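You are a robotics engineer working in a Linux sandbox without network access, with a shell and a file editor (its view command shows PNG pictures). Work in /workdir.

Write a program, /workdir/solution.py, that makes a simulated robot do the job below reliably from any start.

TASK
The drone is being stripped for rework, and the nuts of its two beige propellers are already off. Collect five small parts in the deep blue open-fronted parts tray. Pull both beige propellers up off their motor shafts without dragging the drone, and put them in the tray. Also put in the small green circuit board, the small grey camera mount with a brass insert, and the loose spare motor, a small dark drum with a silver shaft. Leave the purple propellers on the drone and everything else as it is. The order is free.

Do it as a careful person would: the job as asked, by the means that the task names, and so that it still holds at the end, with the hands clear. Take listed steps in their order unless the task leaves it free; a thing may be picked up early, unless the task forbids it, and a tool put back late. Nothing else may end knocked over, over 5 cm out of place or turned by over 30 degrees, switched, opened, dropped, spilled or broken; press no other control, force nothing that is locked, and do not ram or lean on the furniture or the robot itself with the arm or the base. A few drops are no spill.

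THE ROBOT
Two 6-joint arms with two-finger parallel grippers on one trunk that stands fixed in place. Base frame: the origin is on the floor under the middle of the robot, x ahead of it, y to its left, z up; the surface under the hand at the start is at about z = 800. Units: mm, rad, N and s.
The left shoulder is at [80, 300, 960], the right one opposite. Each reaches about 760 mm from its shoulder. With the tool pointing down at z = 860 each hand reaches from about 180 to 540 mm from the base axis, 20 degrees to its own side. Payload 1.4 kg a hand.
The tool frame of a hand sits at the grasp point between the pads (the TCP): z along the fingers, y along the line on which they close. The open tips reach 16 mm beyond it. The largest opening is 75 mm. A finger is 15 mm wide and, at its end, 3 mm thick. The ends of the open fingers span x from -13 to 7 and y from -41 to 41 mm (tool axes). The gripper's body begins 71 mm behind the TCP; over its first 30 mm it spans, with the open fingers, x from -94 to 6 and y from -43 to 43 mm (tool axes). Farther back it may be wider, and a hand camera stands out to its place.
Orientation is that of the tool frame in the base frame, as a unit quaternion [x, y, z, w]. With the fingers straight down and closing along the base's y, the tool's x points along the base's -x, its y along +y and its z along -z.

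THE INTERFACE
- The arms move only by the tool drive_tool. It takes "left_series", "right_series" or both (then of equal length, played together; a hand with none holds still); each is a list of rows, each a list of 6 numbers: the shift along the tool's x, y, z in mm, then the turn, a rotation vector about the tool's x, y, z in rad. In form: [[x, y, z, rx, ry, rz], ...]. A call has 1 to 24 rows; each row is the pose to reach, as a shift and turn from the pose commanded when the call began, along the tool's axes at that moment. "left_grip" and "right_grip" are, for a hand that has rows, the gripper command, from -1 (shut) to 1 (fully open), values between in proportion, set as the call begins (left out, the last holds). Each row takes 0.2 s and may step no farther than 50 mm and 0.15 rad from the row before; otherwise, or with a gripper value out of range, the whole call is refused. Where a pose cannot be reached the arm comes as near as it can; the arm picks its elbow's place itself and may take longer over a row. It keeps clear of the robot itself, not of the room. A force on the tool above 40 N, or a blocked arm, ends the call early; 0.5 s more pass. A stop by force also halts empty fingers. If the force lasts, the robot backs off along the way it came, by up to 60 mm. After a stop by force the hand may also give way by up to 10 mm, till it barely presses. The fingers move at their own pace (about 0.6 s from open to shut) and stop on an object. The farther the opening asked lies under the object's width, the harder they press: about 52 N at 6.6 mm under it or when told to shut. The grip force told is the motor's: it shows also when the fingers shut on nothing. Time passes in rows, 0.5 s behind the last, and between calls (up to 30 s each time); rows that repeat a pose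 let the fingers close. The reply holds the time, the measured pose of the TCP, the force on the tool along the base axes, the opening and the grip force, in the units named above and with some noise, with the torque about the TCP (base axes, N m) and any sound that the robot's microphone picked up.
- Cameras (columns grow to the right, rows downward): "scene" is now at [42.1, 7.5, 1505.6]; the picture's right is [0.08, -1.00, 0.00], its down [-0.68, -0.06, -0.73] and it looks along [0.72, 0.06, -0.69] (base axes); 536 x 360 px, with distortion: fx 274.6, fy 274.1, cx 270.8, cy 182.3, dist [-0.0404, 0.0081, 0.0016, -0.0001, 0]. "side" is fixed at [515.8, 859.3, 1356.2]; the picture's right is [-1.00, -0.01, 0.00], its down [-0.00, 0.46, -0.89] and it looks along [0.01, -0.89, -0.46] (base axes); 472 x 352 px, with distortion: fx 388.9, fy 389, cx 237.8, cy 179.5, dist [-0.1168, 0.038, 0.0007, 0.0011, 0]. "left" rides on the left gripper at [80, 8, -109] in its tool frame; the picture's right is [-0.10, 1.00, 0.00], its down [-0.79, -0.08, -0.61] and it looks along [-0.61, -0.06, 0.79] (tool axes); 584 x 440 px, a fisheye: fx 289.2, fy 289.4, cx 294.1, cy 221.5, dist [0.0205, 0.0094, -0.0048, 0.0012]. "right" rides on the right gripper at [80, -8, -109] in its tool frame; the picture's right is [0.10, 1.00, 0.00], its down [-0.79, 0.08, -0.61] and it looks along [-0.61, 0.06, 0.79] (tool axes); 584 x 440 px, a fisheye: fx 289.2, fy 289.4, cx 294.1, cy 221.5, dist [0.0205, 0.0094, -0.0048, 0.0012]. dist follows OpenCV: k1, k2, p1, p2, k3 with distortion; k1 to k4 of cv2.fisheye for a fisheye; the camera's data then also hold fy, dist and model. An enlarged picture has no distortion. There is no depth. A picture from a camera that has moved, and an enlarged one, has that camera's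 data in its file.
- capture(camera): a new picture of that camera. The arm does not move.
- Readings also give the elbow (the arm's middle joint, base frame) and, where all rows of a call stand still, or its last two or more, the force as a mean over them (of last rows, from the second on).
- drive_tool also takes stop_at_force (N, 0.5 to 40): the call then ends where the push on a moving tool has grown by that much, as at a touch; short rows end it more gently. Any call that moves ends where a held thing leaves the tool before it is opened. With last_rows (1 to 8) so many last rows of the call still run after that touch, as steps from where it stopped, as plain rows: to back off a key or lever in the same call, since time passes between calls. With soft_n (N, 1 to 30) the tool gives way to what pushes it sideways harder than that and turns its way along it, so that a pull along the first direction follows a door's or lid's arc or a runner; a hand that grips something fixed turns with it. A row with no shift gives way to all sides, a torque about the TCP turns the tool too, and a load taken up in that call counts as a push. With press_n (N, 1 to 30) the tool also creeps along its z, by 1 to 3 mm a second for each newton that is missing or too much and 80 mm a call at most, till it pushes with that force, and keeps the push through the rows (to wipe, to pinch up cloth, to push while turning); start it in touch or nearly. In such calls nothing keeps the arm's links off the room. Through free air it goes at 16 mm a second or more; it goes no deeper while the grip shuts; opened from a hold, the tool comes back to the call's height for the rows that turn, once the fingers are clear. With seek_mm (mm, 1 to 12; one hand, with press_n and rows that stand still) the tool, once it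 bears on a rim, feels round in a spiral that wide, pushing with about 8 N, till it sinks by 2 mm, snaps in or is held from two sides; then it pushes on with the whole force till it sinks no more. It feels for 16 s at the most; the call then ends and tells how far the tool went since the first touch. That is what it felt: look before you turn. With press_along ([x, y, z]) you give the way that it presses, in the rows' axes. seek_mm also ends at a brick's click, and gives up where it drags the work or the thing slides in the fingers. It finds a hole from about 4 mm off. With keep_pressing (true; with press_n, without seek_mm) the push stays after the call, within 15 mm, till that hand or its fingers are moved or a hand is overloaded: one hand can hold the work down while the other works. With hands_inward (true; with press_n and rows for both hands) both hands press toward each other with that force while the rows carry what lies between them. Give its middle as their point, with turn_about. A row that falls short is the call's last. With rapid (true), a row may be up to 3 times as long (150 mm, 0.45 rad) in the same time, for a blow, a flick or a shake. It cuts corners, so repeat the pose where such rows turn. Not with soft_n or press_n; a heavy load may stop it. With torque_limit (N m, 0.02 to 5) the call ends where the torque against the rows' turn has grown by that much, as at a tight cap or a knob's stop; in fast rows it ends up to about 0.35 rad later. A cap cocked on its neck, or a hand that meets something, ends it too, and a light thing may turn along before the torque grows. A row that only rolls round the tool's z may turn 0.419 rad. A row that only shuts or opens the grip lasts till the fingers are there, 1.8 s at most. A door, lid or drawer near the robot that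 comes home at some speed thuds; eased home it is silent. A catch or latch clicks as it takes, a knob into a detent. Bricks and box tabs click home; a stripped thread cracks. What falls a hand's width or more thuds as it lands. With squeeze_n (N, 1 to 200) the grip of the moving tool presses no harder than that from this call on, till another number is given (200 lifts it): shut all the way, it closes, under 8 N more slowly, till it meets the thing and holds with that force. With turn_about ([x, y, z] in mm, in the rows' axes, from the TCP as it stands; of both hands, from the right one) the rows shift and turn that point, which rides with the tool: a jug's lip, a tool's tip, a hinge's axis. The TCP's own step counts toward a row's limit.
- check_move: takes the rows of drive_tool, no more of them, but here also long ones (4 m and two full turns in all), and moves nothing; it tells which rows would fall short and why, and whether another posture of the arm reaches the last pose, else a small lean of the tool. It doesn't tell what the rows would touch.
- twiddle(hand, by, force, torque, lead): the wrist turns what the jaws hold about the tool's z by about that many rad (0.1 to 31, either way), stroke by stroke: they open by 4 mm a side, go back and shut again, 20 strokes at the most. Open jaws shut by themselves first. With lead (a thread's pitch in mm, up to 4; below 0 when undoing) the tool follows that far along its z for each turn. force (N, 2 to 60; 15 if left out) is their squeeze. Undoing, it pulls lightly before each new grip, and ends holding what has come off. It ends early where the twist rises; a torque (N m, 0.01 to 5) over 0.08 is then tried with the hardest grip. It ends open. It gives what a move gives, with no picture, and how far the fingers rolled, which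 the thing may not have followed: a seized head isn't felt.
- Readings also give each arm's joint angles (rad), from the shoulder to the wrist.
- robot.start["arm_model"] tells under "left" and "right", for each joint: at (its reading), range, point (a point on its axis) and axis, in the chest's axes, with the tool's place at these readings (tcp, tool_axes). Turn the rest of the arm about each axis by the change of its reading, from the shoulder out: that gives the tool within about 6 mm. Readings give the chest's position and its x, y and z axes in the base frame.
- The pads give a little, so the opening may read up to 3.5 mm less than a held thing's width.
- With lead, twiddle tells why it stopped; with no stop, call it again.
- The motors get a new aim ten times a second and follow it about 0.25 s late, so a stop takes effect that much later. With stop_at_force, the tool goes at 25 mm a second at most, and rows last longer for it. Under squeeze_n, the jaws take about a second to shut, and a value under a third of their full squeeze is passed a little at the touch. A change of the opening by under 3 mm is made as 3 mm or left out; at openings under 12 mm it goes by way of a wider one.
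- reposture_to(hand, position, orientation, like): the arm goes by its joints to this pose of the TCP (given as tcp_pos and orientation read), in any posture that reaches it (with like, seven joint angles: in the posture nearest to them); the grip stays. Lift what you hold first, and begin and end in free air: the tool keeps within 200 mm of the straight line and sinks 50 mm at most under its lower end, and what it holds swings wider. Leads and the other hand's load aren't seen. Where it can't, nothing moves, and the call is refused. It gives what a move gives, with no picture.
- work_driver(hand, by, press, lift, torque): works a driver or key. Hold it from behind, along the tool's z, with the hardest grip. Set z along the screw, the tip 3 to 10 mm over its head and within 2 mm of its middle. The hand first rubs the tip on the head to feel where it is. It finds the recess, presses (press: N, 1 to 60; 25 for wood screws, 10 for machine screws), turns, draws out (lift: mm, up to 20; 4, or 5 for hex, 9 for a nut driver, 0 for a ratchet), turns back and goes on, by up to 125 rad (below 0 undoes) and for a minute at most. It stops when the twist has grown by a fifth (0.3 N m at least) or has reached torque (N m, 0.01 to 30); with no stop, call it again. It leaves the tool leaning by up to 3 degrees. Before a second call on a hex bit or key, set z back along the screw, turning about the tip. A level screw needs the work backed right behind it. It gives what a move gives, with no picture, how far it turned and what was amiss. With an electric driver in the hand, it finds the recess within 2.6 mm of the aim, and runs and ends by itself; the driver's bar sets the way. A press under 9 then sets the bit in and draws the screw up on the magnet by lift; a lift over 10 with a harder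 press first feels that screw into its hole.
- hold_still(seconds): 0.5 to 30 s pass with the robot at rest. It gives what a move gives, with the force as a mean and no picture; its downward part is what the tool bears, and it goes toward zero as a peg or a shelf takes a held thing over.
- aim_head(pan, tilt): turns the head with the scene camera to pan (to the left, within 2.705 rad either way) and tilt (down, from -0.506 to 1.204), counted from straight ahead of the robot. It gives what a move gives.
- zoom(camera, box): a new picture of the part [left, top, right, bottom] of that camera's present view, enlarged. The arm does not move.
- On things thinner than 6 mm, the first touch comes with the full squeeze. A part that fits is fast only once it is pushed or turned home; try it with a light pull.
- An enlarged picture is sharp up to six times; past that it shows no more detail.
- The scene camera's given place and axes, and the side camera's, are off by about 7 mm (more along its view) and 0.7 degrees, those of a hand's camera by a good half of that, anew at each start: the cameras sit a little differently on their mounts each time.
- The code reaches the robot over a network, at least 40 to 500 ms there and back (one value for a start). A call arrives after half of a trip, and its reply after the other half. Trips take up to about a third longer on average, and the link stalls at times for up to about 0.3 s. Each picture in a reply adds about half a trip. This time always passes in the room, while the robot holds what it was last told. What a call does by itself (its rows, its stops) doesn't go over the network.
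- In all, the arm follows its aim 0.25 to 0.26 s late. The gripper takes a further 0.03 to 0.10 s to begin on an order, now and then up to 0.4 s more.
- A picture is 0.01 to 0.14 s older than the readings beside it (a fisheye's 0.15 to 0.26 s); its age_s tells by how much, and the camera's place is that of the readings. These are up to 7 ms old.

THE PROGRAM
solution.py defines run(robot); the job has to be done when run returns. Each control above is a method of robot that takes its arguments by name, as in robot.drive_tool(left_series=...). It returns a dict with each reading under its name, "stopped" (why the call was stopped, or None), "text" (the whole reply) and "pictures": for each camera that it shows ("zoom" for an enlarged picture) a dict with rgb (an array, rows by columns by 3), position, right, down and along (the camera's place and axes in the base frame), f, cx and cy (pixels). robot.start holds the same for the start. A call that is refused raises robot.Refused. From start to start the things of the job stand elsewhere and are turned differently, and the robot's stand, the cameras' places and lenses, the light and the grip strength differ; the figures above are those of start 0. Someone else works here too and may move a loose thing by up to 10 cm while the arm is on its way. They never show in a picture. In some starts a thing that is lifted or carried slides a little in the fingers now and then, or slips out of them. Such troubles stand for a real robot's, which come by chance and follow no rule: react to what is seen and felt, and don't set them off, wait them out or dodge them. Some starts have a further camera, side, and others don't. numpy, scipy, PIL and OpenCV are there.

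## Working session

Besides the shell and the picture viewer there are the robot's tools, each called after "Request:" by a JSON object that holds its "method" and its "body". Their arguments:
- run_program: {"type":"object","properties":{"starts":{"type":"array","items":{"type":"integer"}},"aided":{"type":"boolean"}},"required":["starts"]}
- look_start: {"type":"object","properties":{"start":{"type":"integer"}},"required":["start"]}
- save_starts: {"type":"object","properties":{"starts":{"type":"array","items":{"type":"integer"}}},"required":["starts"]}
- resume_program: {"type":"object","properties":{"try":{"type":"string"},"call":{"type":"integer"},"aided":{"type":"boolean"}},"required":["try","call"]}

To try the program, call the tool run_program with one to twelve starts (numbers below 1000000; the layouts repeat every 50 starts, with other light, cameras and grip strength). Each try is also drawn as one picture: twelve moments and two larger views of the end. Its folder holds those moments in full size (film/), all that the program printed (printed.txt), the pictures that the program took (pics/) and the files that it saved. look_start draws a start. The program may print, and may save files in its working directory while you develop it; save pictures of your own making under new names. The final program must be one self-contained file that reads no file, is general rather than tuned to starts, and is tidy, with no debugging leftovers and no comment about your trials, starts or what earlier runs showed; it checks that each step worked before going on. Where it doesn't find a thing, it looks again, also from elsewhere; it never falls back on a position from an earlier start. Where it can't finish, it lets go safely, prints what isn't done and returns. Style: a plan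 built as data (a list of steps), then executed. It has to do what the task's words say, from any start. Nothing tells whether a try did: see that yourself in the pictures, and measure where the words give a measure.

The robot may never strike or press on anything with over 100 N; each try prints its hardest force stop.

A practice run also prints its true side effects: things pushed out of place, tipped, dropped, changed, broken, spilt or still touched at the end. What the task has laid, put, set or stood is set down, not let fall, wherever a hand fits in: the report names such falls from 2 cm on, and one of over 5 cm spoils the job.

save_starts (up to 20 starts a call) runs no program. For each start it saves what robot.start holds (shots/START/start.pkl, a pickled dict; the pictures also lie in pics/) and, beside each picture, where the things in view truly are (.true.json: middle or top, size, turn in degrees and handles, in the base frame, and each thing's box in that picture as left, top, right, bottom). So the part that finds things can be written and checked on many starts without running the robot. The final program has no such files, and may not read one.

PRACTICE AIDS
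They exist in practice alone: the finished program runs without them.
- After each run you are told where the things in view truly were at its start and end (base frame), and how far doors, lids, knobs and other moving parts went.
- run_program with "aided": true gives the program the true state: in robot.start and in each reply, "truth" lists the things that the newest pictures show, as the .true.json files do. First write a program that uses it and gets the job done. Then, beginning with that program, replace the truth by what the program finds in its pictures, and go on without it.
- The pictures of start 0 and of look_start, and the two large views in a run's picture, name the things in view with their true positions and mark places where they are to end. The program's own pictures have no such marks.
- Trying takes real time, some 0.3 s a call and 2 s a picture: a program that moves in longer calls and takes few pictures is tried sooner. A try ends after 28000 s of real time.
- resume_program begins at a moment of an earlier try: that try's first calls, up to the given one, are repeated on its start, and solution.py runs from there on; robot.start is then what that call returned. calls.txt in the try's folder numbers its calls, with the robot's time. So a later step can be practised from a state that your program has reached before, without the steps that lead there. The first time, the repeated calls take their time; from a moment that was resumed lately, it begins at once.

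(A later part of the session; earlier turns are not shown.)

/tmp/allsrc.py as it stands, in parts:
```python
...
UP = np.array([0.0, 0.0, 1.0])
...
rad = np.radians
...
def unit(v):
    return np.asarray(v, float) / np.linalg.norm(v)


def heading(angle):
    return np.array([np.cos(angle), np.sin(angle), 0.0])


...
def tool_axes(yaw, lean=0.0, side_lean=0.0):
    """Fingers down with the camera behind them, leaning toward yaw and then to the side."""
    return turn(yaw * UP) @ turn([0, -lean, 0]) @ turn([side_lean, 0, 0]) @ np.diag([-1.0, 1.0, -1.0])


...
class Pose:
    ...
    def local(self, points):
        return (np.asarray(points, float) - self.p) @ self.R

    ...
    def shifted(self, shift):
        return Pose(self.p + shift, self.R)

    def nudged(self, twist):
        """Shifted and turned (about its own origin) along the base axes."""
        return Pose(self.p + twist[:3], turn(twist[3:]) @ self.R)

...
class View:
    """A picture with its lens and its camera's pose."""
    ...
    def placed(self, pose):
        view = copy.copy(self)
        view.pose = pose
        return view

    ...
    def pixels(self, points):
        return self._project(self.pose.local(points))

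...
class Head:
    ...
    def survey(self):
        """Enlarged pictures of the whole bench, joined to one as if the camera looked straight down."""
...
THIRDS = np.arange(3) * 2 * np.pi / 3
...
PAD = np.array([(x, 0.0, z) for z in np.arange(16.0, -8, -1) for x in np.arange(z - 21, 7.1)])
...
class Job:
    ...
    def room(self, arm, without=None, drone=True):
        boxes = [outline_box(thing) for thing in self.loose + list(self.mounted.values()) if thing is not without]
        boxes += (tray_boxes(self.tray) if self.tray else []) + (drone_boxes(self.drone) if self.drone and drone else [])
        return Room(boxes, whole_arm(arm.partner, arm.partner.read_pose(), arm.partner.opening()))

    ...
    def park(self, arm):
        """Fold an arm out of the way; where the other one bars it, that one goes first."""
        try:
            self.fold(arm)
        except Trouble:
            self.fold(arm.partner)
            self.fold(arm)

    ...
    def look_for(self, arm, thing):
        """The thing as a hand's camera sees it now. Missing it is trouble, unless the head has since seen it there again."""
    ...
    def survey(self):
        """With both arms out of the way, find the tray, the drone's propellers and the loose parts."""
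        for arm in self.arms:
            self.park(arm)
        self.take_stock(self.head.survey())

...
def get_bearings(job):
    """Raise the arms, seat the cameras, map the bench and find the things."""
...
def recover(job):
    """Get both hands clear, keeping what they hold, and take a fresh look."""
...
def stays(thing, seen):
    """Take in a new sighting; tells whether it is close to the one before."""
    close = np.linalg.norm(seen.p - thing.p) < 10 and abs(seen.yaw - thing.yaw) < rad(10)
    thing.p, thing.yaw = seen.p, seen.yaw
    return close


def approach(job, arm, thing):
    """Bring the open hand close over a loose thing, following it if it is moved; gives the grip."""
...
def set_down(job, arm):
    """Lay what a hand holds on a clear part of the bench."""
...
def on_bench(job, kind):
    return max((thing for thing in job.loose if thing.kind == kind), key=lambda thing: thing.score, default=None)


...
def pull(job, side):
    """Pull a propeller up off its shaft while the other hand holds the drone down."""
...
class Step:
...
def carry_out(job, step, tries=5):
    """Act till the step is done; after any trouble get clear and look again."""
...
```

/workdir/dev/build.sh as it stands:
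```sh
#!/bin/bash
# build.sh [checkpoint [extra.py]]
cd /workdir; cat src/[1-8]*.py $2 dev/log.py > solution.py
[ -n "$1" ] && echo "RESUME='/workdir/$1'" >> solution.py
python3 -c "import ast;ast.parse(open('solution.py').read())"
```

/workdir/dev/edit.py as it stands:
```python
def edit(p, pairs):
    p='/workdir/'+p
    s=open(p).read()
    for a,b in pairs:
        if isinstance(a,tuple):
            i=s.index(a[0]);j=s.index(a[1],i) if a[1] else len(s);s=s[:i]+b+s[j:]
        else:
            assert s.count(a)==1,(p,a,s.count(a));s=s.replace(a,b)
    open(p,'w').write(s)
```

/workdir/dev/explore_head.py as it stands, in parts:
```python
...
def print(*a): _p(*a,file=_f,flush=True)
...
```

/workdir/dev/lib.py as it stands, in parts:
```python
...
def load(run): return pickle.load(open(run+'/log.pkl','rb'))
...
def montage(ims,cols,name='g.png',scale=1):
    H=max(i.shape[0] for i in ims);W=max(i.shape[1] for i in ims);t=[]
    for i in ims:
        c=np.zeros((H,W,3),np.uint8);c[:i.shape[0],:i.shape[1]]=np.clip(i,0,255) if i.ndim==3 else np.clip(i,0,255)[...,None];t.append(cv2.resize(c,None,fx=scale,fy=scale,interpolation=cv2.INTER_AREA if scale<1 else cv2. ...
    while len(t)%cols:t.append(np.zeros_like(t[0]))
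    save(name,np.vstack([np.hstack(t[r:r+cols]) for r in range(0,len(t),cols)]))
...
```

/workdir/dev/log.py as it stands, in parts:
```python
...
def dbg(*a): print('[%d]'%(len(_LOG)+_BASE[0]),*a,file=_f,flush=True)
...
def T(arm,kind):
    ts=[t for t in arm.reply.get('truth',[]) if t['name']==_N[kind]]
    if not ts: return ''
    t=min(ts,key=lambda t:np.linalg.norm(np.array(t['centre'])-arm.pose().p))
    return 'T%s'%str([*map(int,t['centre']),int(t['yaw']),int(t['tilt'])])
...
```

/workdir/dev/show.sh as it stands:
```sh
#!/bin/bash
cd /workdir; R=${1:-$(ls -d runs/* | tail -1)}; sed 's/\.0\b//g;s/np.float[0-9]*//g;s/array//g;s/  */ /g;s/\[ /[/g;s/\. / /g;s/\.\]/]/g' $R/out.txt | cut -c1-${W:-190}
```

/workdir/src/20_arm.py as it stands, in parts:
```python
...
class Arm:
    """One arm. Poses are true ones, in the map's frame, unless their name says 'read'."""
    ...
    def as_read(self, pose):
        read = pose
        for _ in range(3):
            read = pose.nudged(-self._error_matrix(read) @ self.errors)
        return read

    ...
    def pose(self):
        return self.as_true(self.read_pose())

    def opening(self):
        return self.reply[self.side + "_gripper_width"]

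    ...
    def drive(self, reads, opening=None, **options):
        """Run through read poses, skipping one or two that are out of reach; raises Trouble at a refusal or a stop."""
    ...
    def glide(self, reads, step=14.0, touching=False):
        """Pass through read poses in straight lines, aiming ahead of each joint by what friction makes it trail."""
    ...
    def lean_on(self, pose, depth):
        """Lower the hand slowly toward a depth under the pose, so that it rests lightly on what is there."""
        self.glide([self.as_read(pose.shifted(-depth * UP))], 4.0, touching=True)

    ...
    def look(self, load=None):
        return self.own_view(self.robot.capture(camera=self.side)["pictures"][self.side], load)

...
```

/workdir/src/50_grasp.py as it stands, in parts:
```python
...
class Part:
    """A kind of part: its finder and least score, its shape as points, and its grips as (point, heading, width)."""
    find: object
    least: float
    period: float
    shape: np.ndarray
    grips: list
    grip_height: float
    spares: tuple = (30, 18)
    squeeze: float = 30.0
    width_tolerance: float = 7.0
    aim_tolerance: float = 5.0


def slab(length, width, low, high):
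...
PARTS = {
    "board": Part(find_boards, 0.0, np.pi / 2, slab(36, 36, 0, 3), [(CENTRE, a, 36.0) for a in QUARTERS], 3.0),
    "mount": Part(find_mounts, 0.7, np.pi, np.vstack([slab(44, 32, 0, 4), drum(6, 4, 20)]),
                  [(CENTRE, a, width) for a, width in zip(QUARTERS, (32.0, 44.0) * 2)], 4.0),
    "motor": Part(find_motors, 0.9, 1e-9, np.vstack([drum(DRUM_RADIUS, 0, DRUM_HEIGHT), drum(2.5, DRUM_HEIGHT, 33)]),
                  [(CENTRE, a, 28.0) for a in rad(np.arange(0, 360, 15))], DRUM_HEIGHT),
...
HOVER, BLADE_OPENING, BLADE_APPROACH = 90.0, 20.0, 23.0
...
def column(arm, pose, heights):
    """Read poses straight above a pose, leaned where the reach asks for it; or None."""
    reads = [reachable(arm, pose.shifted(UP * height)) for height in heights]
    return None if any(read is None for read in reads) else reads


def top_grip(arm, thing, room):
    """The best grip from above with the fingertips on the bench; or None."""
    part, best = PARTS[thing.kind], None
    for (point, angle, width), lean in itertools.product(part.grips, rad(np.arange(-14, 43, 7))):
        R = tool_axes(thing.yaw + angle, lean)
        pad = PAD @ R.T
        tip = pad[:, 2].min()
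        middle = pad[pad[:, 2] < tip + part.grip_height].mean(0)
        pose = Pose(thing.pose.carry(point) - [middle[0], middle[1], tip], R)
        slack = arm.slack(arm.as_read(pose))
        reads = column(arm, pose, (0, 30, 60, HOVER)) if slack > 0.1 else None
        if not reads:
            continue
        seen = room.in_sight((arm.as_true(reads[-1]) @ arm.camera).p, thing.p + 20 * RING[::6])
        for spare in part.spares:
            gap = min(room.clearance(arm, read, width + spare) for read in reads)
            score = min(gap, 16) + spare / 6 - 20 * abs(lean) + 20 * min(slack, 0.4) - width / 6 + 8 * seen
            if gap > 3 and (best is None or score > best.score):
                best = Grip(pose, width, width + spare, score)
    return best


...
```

```bash
cd /workdir; dev/show.sh runs/025_start6 | awk -F'[][]' '$2>=129 && $2<=146' | cut -c1-220 | head -40; for s in 3 5 13; do echo == $s; dev/show.sh runs/025_start$s | grep -E "down \[|shut 1[0-9]|shut [2-9]|RESULT|STOPPED|grip prop|placed| up 1" | cut -c1-120| head -40; done
```

```text
[129] glide left 6 True [-0.3 0.6 6.8] [0.6 9 10.7 -21.9 3.1 2 ] [-0.3 0.8 -2.3 0.7 -0.8 1 ]
[129] down [0.5 0.4 -0 ] T[378, -171, 804, -144, 0]
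[130] shut 11.2 [-2 -0.6 1.4] T[375, -172, 803, -141, 1]
[131] glide left 8 False [-1 1.4 -4.3] [0.9 -2.1 -9.9 1.8 1.8 -1.7] [-0.3 0.8 -2.3 0.7 -0.8 1 ]
[131] up 11.2 T[372, -169, 889, -141, 1]
[133] fix left [-2.2 -3.8 2.1 -1 -0.1 0.1] 226
[133] tray (([-1.9, 0.4, 0 ]), (1), (0.862)) [-16 0 32.6]
[134] blue beside 0
[135] glide left 1 False [0.7 -1.2 0.3] [2.4 -2.7 4.5 -0.7 0.5 1.3] [-0 0.1 -5.3 1.2 -0.3 0.5]
[136] STOPPED stopped in row 9 (left hand): the held thing left the tool; the commanded pose is now the measured one
[136] TEXT stopped in row 9 (left hand): the held thing left the tool; the commanded pose is now the measured one
[136] TROUBLE stopped in row 9 (left hand): the held thing left the tool; the commanded pose is now the measured one
== 3
[80] grip propeller left lean 28 13 63 28
[87] down [0.3 0 0.7] T[446, -84, 804, -127, 0]
[88] shut 11.2 [-1.4 -0.1 1.5] T[446, -83, 804, -127, 0]
[89] RESULT 2 left lean 28 open 63 w 11.2 up 11.2 T[444, -82, 852, -127, 1]
[95] grip propeller left lean 28 13 75 30
[101] down [0.5 -0.4 0.2] T[444, -83, 804, -127, 0]
[102] shut 8.8 [-2.5 -0.8 0.4] T[437, -85, 806, -116, 7]
[103] STOPPED stopped in row 3 (left hand): the held thing left the tool; the commanded pose is now the measured one
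[114] grip propeller left lean 35 13 75 28
[121] down [0.8 -2.4 -1.1] T[438, -87, 804, -110, 0]
[122] shut 11.2 [-0.1 -0.4 0.4] T[436, -88, 804, -106, 0]
[123] RESULT 0 left lean 35 open 75 w 11.2 up 11.2 T[435, -88, 854, -105, 0]
[129] grip propeller left lean 28 13 75 28
[135] down [0.8 0.6 1.1] T[435, -88, 804, -105, 0]
[136] shut 11.3 [0.6 0.5 1.5] T[439, -83, 804, -97, 1]
[137] up 11.2 T[440, -83, 894, -98, 1]
[145] placed [-0.6 0.1 -2.3 -0.2 -0.1 -0.1] 11.2 T[495, 449, 809, 88, 5]
[207] grip propeller left lean 28 13 63 28
[213] down [-0.9 0.2 0.9] T[465, -79, 804, -150, 0]
[214] shut 12.8 [-2.6 0.8 2 ] T[466, -79, 804, -151, 0]
[215] RESULT 2 left lean 28 open 63 w 12.8 up 12.8 T[464, -77, 851, -151, 1]
[221] grip propeller left lean 21 13 75 32
[227] down [0 -0.3 2 ] T[463, -77, 804, -151, 0]
[228] shut 5.8 [-4.1 -0.6 -0.1] T[457, -68, 805, -157, 11]
[229] RESULT -3 left lean 21 open 75 w 5.8 up 1.3 T[454, -62, 846, -166, 55]
[235] grip propeller left lean 21 13 75 32
[241] down [0.1 -0.3 1.8] T[469, -58, 804, -164, 0]
[242] shut 12.6 [-1.5 1.3 2.3] T[469, -55, 804, -169, 0]
[243] RESULT 0 left lean 21 open 75 w 12.6 up 12.6 T[467, -54, 853, -169, 0]
[249] grip propeller left lean 21 13 75 32
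[255] down [0.9 -1.2 0.2] T[466, -53, 804, -169, 0]
[256] shut 11.5 [-1.3 -0.2 0.9] T[462, -48, 804, 176, 0]
[257] up 11.5 T[462, -46, 893, 176, 1]
[265] placed [-1.2 0.3 -3.5 -0.1 0.2 0.2] 11.5 T[491, 377, 810, -25, 2]
== 5
[79] grip propeller left lean 21 13 63 31
[86] down [-0.5 0.1 0.8] T[402, -82, 804, -143, 0]
[87] shut 11.2 [-2.7 -0.7 1.8] T[401, -84, 804, -143, 0]
[88] RESULT 2 left lean 21 open 63 w 11.2 up 11.2 T[399, -81, 852, -143, 1]
[94] grip propeller left lean 0 13 75 35
[100] down [-0.8 0.7 -0.4] T[399, -82, 804, -143, 0]
[101] shut 11.2 [0.1 1.5 -0.5] T[406, -77, 804, -143, 0]
[102] RESULT -3 left lean 0 open 75 w 11.2 up 11.2 T[406, -76, 855, -143, 1]
[108] grip propeller left lean 0 13 75 36
[114] down [-0.8 1.9 -1.2] T[405, -76, 804, -143, 0]
[115] shut 11.2 [-0 -1.8 -0.2] T[409, -70, 804, -141, 0]
[116] RESULT 0 left lean 0 open 75 w 11.2 up 11.1 T[411, -74, 852, -142, 2]
[122] grip propeller left lean 0 13 75 35
[128] down [-0.2 1.3 -1.6] T[410, -74, 804, -142, 0]
[129] shut 9.4 [0 -0.5 -3.1] T[422, -62, 808, -144, 17]
[142] grip propeller left lean 0 13 75 36
[149] down [1.3 0.9 -0.3] T[422, -60, 804, -143, 0]
[150] shut 11.2 [0.7 -1.7 0.2] T[426, -54, 804, -144, 1]
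[151] up 11.2 T[425, -56, 893, -144, 5]
[159] placed [-0.3 0.3 -1 0.2 0.1 -0 ] 11.2 T[480, 261, 808, 36, 1]
[223] grip propeller left lean 7 13 63 36
[228] grip propeller left lean 0 13 63 38
[234] down [-0.5 -0.2 0.5] T[435, 543, 804, -58, 0]
[235] shut 9.4 [-1.6 -1.1 1.1] T[430, 537, 804, -60, 10]
[236] RESULT 2 left lean 0 open 63 w 9.4 up 8.7 T[428, 536, 852, -60, 15]
[242] grip propeller left lean 0 13 75 40
[248] down [-1.7 1 1.1] T[427, 538, 804, -59, 0]
[249] shut 9.4 [-2.7 -1.2 -0.7] T[405, 520, 807, -64, 19]
[250] RESULT -3 left lean 0 open 75 w 9.4 up 0.9 T[401, 521, 859, -107, 71]
[256] grip propeller left lean 0 13 75 40
[262] down [-0.4 0 1.4] T[385, 534, 804, -81, 0]
[263] shut 10.2 [-2.2 -1 1.4] T[353, 526, 805, -85, 14]
[264] STOPPED stopped in row 4 (left hand): the held thing left the tool; the commanded pose is now the measured one
[275] grip propeller left lean 0 13 75 40
[281] down [-0.9 1.3 1 ] T[350, 528, 804, -92, 0]
[282] shut 12.9 [-1.9 0.3 1 ] T[348, 526, 804, -93, 0]
[283] up 12.9 T[344, 526, 892, -93, 1]
[290] placed [0.8 0.8 -1.9 0.1 -0 -0.1] 12.9 T[482, 259, 814, -56, 0]
== 13
[80] grip propeller left lean 42 13 63 20
[87] down [-0.6 0.2 1.4] T[448, -151, 804, -129, 0]
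[88] shut 10.9 [-1.6 -1.3 2.1] T[448, -153, 804, -129, 0]
[89] RESULT 2 left lean 42 open 63 w 10.9 up 10.9 T[445, -151, 851, -129, 1]
[95] grip propeller left lean 42 13 75 23
[101] down [-0.7 -1 0.2] T[446, -153, 804, -129, 0]
[102] shut 10.9 [-1.9 -2 1.7] T[441, -156, 804, -125, 0]
[103] RESULT -3 left lean 42 open 75 w 10.9 up 10.9 T[439, -154, 853, -125, 1]
[109] grip propeller left lean 42 13 75 22
[115] down [-0.9 -1.6 0 ] T[439, -156, 804, -125, 0]
[116] shut 11.2 [-2 -3.6 2 ] T[440, -162, 804, -119, 0]
[117] RESULT 0 left lean 42 open 75 w 11.2 up 11.2 T[435, -160, 849, -120, 1]
[125] grip propeller right lean 0 13 75 40
[130] grip propeller right lean 0 13 75 40
[132] grip propeller right lean 0 13 75 39
[138] down [-0.2 -0.2 0 ] T[468, -253, 804, -119, 0]
[139] shut 11.2 [-1.6 0.2 -0.1] T[464, -253, 804, -117, 0]
[140] up 11.2 T[462, -254, 892, -117, 1]
[158] grip propeller right lean 0 13 75 40
[164] down [-0.5 -1.1 0.1] T[473, -145, 804, -2, 0]
[165] shut 11.2 [0.4 -0.1 -0.1] T[476, -150, 804, 1, 0]
[166] up 11.2 T[475, -150, 891, 1, 1]
[184] grip propeller right lean 0 13 75 40
[190] down [-1 -1.7 0.8] T[474, -147, 804, -1, 0]
[191] shut 11.2 [-0.4 -1.8 0.7] T[479, -151, 804, -2, 0]
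[192] up 11.2 T[476, -152, 892, 1, 1]
[261] grip propeller left lean 0 13 63 35
[268] down [-1 0.5 0.6] T[485, 568, 804, -77, 0]
[269] shut 12.9 [-0.4 0.7 0.4] T[487, 566, 804, -78, 0]
[270] RESULT 2 left lean 0 open 63 w 12.9 up 12.9 T[486, 565, 854, -78, 1]
[276] grip propeller left lean 0 13 75 37
[282] down [0.5 -1.3 -0.3] T[487, 566, 804, -78, 0]
[283] shut 9.8 [0.9 -1.3 -1.7] T[510, 545, 809, -78, 21]
[284] STOPPED stopped in row 4 (left hand): the held thing left the tool; the commanded pose is now the measured one
[296] grip propeller left lean 7 13 75 37
[303] down [0.8 0.1 -0.7] T[501, 537, 804, -86, 0]
[304] shut 12.3 [1.2 -1.6 -0.4] T[507, 530, 804, -90, 0]
[305] RESULT 0 left lean 7 open 75 w 12.3 up 12 T[505, 530, 853, -90, 1]
[311] grip propeller left lean 7 13 75 36
[317] down [0.5 -0.5 1 ] T[507, 530, 804, -90, 0]
```

View /workdir/runs/025_start6/film.png

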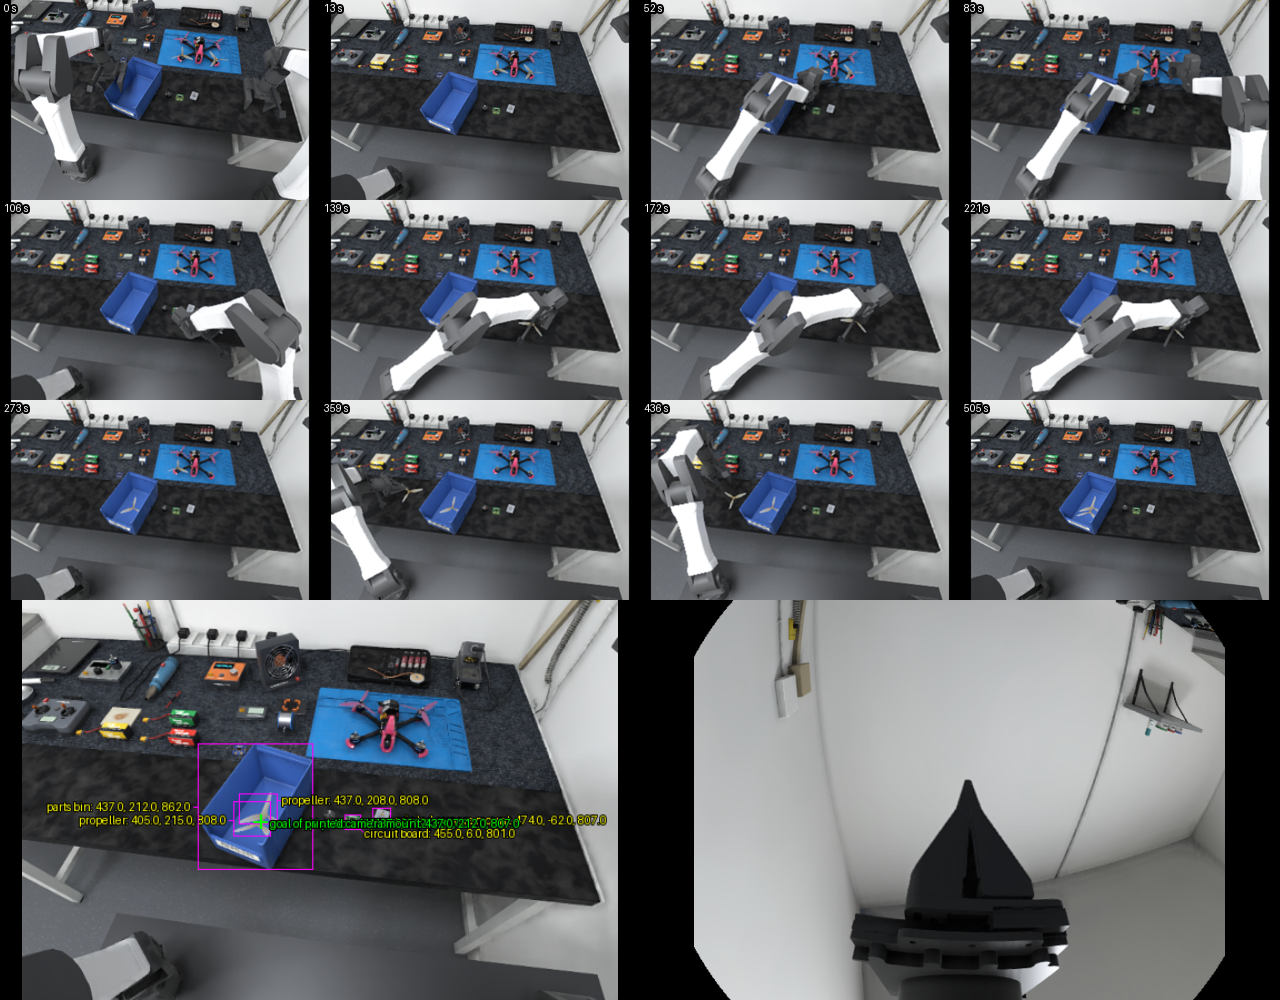

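```bash
cd /workdir; cat > dev/t25.py <<'EOF'
exec(open('/workdir/dev/lib.py').read())
st,log=load(sys.argv[1]);a,b=int(sys.argv[2]),int(sys.argv[3]);ims=[]
for n in range(a-1,b):
    nm,kw,o=log[n]
    tr=[(t['name'][:9],[*map(int,t['centre'])],int(t['yaw']),int(t['tilt'])) for t in o.get('truth',[]) if t['name'] in('propeller','parts bin','spare motor','printed camera mount') and t['centre'][0]<620]
    print(n+1,nm,o.get('clock'),o.get('left_tcp_pos'),o.get('left_gripper_width'),o.get('left_grasp_force'),o.get('left_force'),o.get('heard'),tr)
    if nm=='capture': ims.append(list(o['pictures'].values())[0]['rgb'])
montage(ims[:4],2)
EOF
python3 dev/t25.py runs/025_start6 129 139;  dev/show.sh runs/025_start6 | tail -14 | cut -c1-170
```

```text
129 drive_tool 215.6 [384.4, -172.8, 826.2] 75.2 0.1 [-1.0, 0.9, 3.5] None [('parts bin', [436, 207, 862], -106, 0), ('propeller', [378, -171, 804], -144, 0), ('spare mot', [457, 62, 802], 119, 0), ('printed c', [474, -62, 807], 166, 0)]
130 drive_tool 221.1 [386.6, -174.8, 826.5] 11.2 19.9 [1.0, -2.5, 3.6] None [('parts bin', [436, 207, 862], -106, 0), ('propeller', [375, -172, 803], -141, 1), ('spare mot', [457, 62, 802], 119, 0), ('printed c', [474, -62, 807], 166, 0)]
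131 drive_tool 223.4 [383.2, -171.2, 912.2] 11.2 20.1 [-4.4, 10.3, -2.8] None [('parts bin', [436, 207, 862], -106, 0), ('propeller', [372, -169, 889], -141, 1), ('spare mot', [457, 62, 802], 119, 0), ('printed c', [474, -62, 807], 166, 0)]
132 drive_tool 231.5 [454.9, 195.0, 992.7] 11.2 19.7 [4.4, -1.3, 2.0] None [('parts bin', [436, 207, 862], -106, 0), ('propeller', [438, 189, 979], -135, 11), ('spare mot', [457, 62, 802], 119, 0), ('printed c', [474, -62, 807], 166, 0)]
133 capture None None None None None None [('parts bin', [436, 207, 862], -106, 0), ('propeller', [438, 189, 979], -135, 11), ('spare mot', [457, 62, 802], 119, 0), ('printed c', [474, -62, 807], 166, 0)]
134 capture None None None None None None [('parts bin', [436, 207, 862], -106, 0), ('propeller', [438, 189, 979], -135, 11), ('spare mot', [457, 62, 802], 119, 0), ('printed c', [474, -62, 807], 166, 0)]
135 drive_tool 233.7 [454.1, 200.8, 992.5] 11.2 20.1 [3.0, -1.0, 0.3] None [('parts bin', [436, 207, 862], -106, 0), ('propeller', [437, 194, 979], -134, 11), ('spare mot', [457, 62, 802], 119, 0), ('printed c', [474, -62, 807], 166, 0)]
136 drive_tool 236.9 [454.7, 200.7, 888.8] 0.0 0.1 [0.1, -0.8, 0.6] None [('parts bin', [436, 207, 862], -106, 0), ('propeller', [434, 202, 808], -120, 0), ('spare mot', [457, 62, 802], 119, 0), ('printed c', [474, -62, 807], 166, 0)]
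137 drive_tool 238.2 [451.0, 202.2, 984.3] 0.0 0.0 [-1.7, 1.7, -4.1] None [('parts bin', [436, 207, 862], -106, 0), ('propeller', [434, 202, 808], -120, 0), ('spare mot', [457, 62, 802], 119, 0), ('printed c', [474, -62, 807], 166, 0)]
138 drive_tool 242.1 [367.1, 453.2, 1293.0] 0.0 0.0 [0.9, 0.5, 1.6] None [('parts bin', [436, 207, 862], -106, 0), ('propeller', [434, 202, 808], -120, 0), ('spare mot', [457, 62, 802], 119, 0), ('printed c', [474, -62, 807], 166, 0)]
139 capture None None None None None None [('parts bin', [436, 207, 862], -106, 0), ('propeller', [434, 202, 808], -120, 0), ('spare mot', [457, 62, 802], 119, 0), ('printed c', [474, -62, 807], 166, 0)]
[268] down [-0.6 0.3 0.8] T[482, 412, 804, -151, 0]
[269] shut 12.8 [-1.5 0.2 0.9] T[480, 408, 804, -150, 0]
[270] glide left 8 False [-1.5 1.1 -1.8] [-2.2 -2.6 -3.1 -1 3.4 0 ] [-0.8 -1 -2.1 3.9 -0.6 -0.9]
[270] up 12.8 T[478, 407, 891, -150, 1]
[272] fix left [1.1 -1.1 -0.3 -0.4 -0.2 0 ] 304
[272] tray (([-2.4, 0.7, 0 ]), (1), (0.885)) [16 0 20]
[273] blue beside 0
[274] glide left 1 False [-1.2 0 0 ] [0.5 -1.5 1.5 -6.3 -0.6 0.4] [-1.4 -1.7 -3 3.6 0.4 -0.9]
[275] glide left 9 False [-0.5 -0.5 -0.2] [0.9 2.8 -5.1 4.2 -1.6 0.6] [-1.3 -2.2 -2.6 1.8 0.3 -0.8]
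[276] glide left 4 False [-0.2 -0 0.5] [-0.7 1.3 0.2 -1.6 -1.8 1 ] [-1 -1.4 -4.1 3 -0.2 -0.6]
[277] glide left 4 True [0.5 -0.2 5.7] [0.2 8.7 10.2 -17.3 0.4 1.8] [-1.2 -1 -4 2.5 -0.8 -0.3]
[277] placed [0.6 -0.2 2.7 -0 -0.1 0.1] 12.4 T[434, 206, 807, -119, 6]
[279] glide left 13 False [-0.1 -0.8 0.1] [2.2 3.6 -4.6 4.4 0.6 1.7] [-1.2 -1 -4 2.5 -0.8 -0.3]
[279] out T[437, 208, 808, -123, 0]
```

View /workdir/view/g.png

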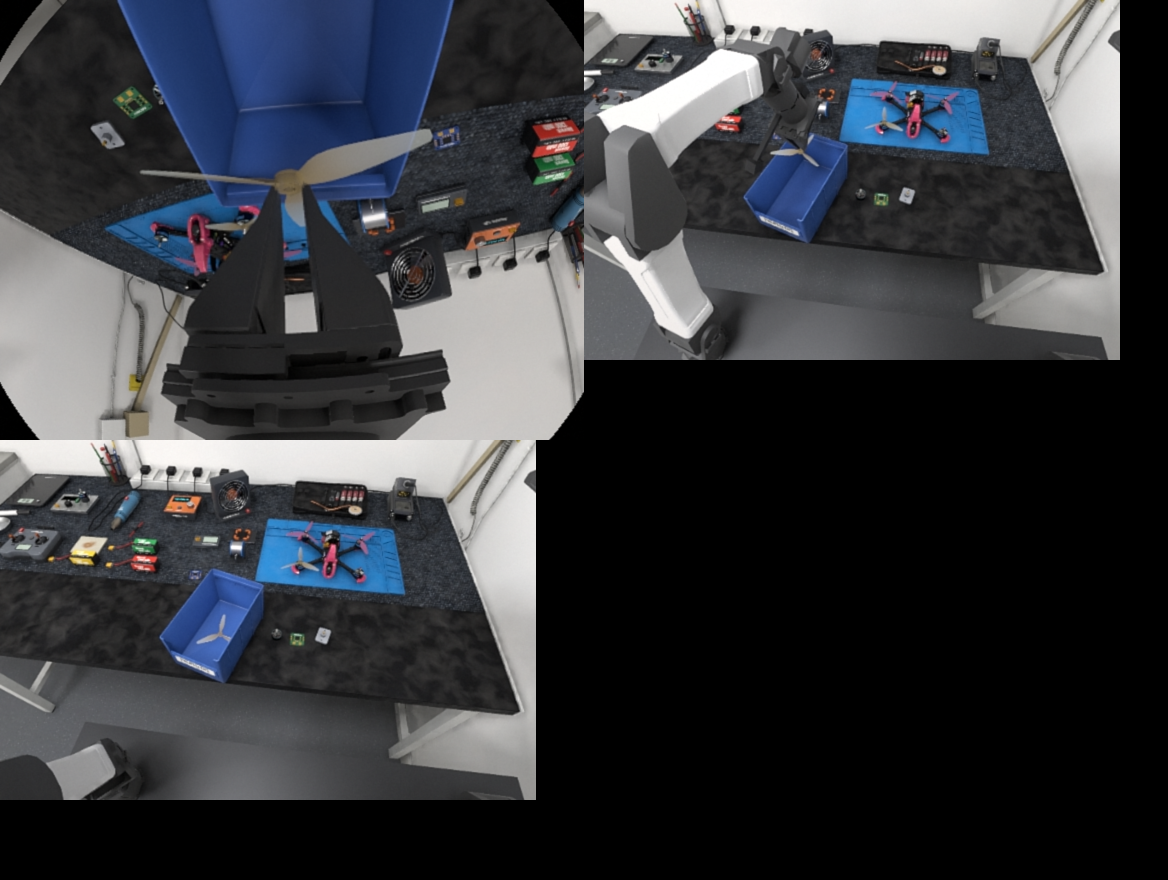

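```bash
cd /workdir; cat > dev/t26.py <<'EOF'
exec(open('/workdir/dev/lib.py').read())
import re
ims=[]
for run in sorted(glob.glob(sys.argv[1])):
    txt=open(run+'/out.txt').read()
    st,log=load(run)
    cam=np.array(re.findall(r'camera \[(.*?)\]',txt)[0].split(),float)
    R=type('R',(),{'start':st});a=Arm(R,'left');a.camera=Pose(cam,a.camera.R)
    for m in re.finditer(r'\[(\d+)\] RESULT (\S+) left lean (\d+) open \S+ w (\S+) up (\S+)',txt):
        n=int(m[1]);lean=rad(int(m[3]));w=float(m[5])
        if w<10.5: continue
        nm,kw,o=log[n];v=View(o['pictures']['left']).placed(a.camera)
        Rr=tool_axes(0,lean);pad=PAD@Rr.T;tip=pad[:,2].min()
        S=5;u0,v0=v.pixels(np.array([7,0,14.])).astype(int)-[26,28]
        im=cv2.resize(v.rgb[v0:v0+48,u0:u0+52],None,fx=S,fy=S,interpolation=cv2.INTER_CUBIC).copy()
        P=lambda p:((v.pixels(p)-[u0,v0]+.5)*S).astype(np.int32)
        corner=np.array([7,0,16.])@Rr.T
        for k in (-6,-3,0,3,6):
            c=(np.array([corner[0]+k,0,tip+7]))@Rr
            cv2.circle(im,P(c).tolist(),2,(255,0,0) if k else (0,255,0),-1)
        for s in(-1,1): cv2.polylines(im,[P(np.array([[7,s*w/2,4],[7,s*w/2,16],[-5,s*w/2,16]]))],False,(0,255,255))
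        cv2.putText(im,f"{run.split('t')[-1]} r{m[2]} l{m[3]} w{w}",(2,14),0,.5,(255,255,0));ims.append(im)
print(len(ims));montage(ims[:30],6)
EOF
python3 dev/t26.py 'runs/025_*'
```

```text
29
```

View /workdir/view/g.png

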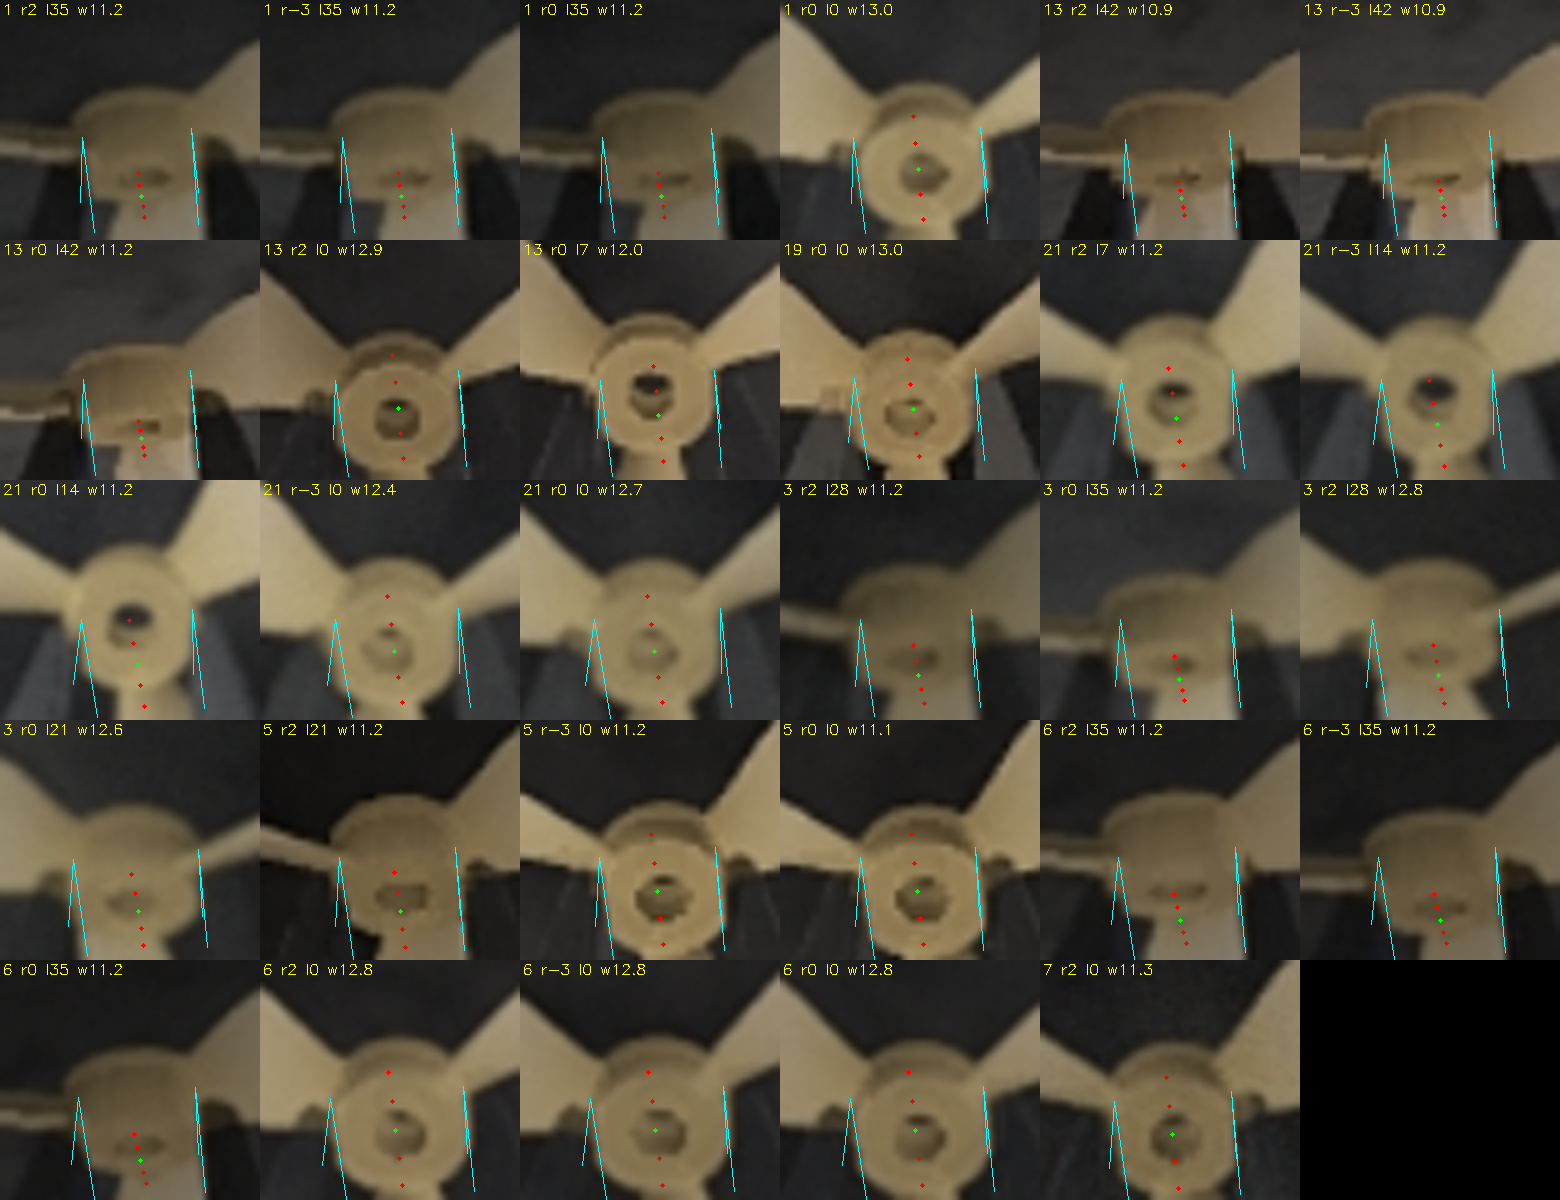

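```bash
cd /workdir; python3 - <<'EOF'
exec(open('/workdir/dev/edit.py').read())
edit('src/50_grasp.py',[("    aim_tolerance: float = 5.0\n","    aim_tolerance: float = 5.0\n    leans: range = range(-14, 43, 7)\n"),
("rad(np.arange(-14, 43, 7))","rad(part.leans)")])
EOF
cat > dev/ex9.py <<'EOF'


VAR=[('slide',[0,7],20,6),('slide',[14],7,6),('slide',[28,35],7,6),('direct',[28,35],7,2),('direct',[0],7,3),('slide',[0],7,6),('slide',[14],50,6),('direct',[35,42],20,0)]
def trials(job):
    part=PARTS['propeller']
    for mode,leans,squeeze,radius in VAR:
        part.grips=[(radius*heading(a),a,13.0) for a in THIRDS];part.spares=(50,40) if mode=='direct' else (22,);part.leans=leans
        thing=on_bench(job,'propeller')
        if not thing: dbg('NO PROP');return
        arm=job.left if top_grip(job.left,thing,job.room(job.left,thing)) else job.right
        try:
            job.park(arm.partner)
            dbg('TRIAL',mode,leans,squeeze,arm.side)
            grip=approach(job,arm,thing);pose=grip.pose
            out=-unit(pose.R[:,0]*[1,1,0])
            land=pose.shifted(8*out) if mode=='slide' else pose
            arm.glide(column(arm,land,[26,14]),8.0);arm.lean_on(land,7)
            dbg('down',pose.local(arm.pose().p),T(arm,'propeller'))
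            if mode=='slide':
                w=arm.grip(16)
                arm.glide([arm.as_read(pose.shifted(-9*out-4*UP))],3.0,touching=True)
                dbg('slid',w,pose.local(arm.pose().p),T(arm,'propeller'))
            w=arm.grip(0,squeeze,8)
            dbg('shut',w,pose.local(arm.pose().p),T(arm,'propeller'))
            if w<10.4 or w>14:
                dbg('RESULT',mode,squeeze,arm.side,'lean',round(np.degrees(np.arccos(-pose.R[2,2]))),'w',w,'MISS',T(arm,'propeller'))
            else:
                arm.glide(column(arm,pose,[20]));arm.look();n=len(_LOG);w1=arm.opening()
                c=arm.commanded
                for k in range(2): arm.drive([c.nudged(np.r_[0,0,(0,20,40,20)[i%4],0,0,0.1*np.sin(i)]) for i in range(1,25)]+[c])
                arm.look()
                dbg('RESULT',mode,squeeze,arm.side,'lean',round(np.degrees(np.arccos(-pose.R[2,2]))),'w',w,w1,arm.opening(),'pics',n,len(_LOG),T(arm,'propeller'))
                arm.glide(column(arm,pose,[10]));arm.lean_on(pose,3)
            arm.grip(40)
            arm.glide(column(arm,pose,[30,HOVER]))
            stays(thing,job.look_for(arm,thing))
        except Trouble as t:
            dbg('TROUBLE',t)
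            with contextlib.suppress(Trouble): recover(job)
def run(robot):
    job=Job(robot)
    side=('left','right')[int(robot.start['right_tcp_pos'][0]*10)%2];dbg('SIDE',side)
    carry_out(job,Step("find", lambda: get_bearings(job), lambda: job.map is not None))
    carry_out(job,Step("pull", lambda: pull(job, side), lambda: side in job.loosened and side not in job.mounted),2)
    for s in list(job.held): set_down(job,getattr(job,s))
    job.survey();trials(job)
EOF
dev/build.sh "" dev/ex9.py
```

```text
(no output)
```

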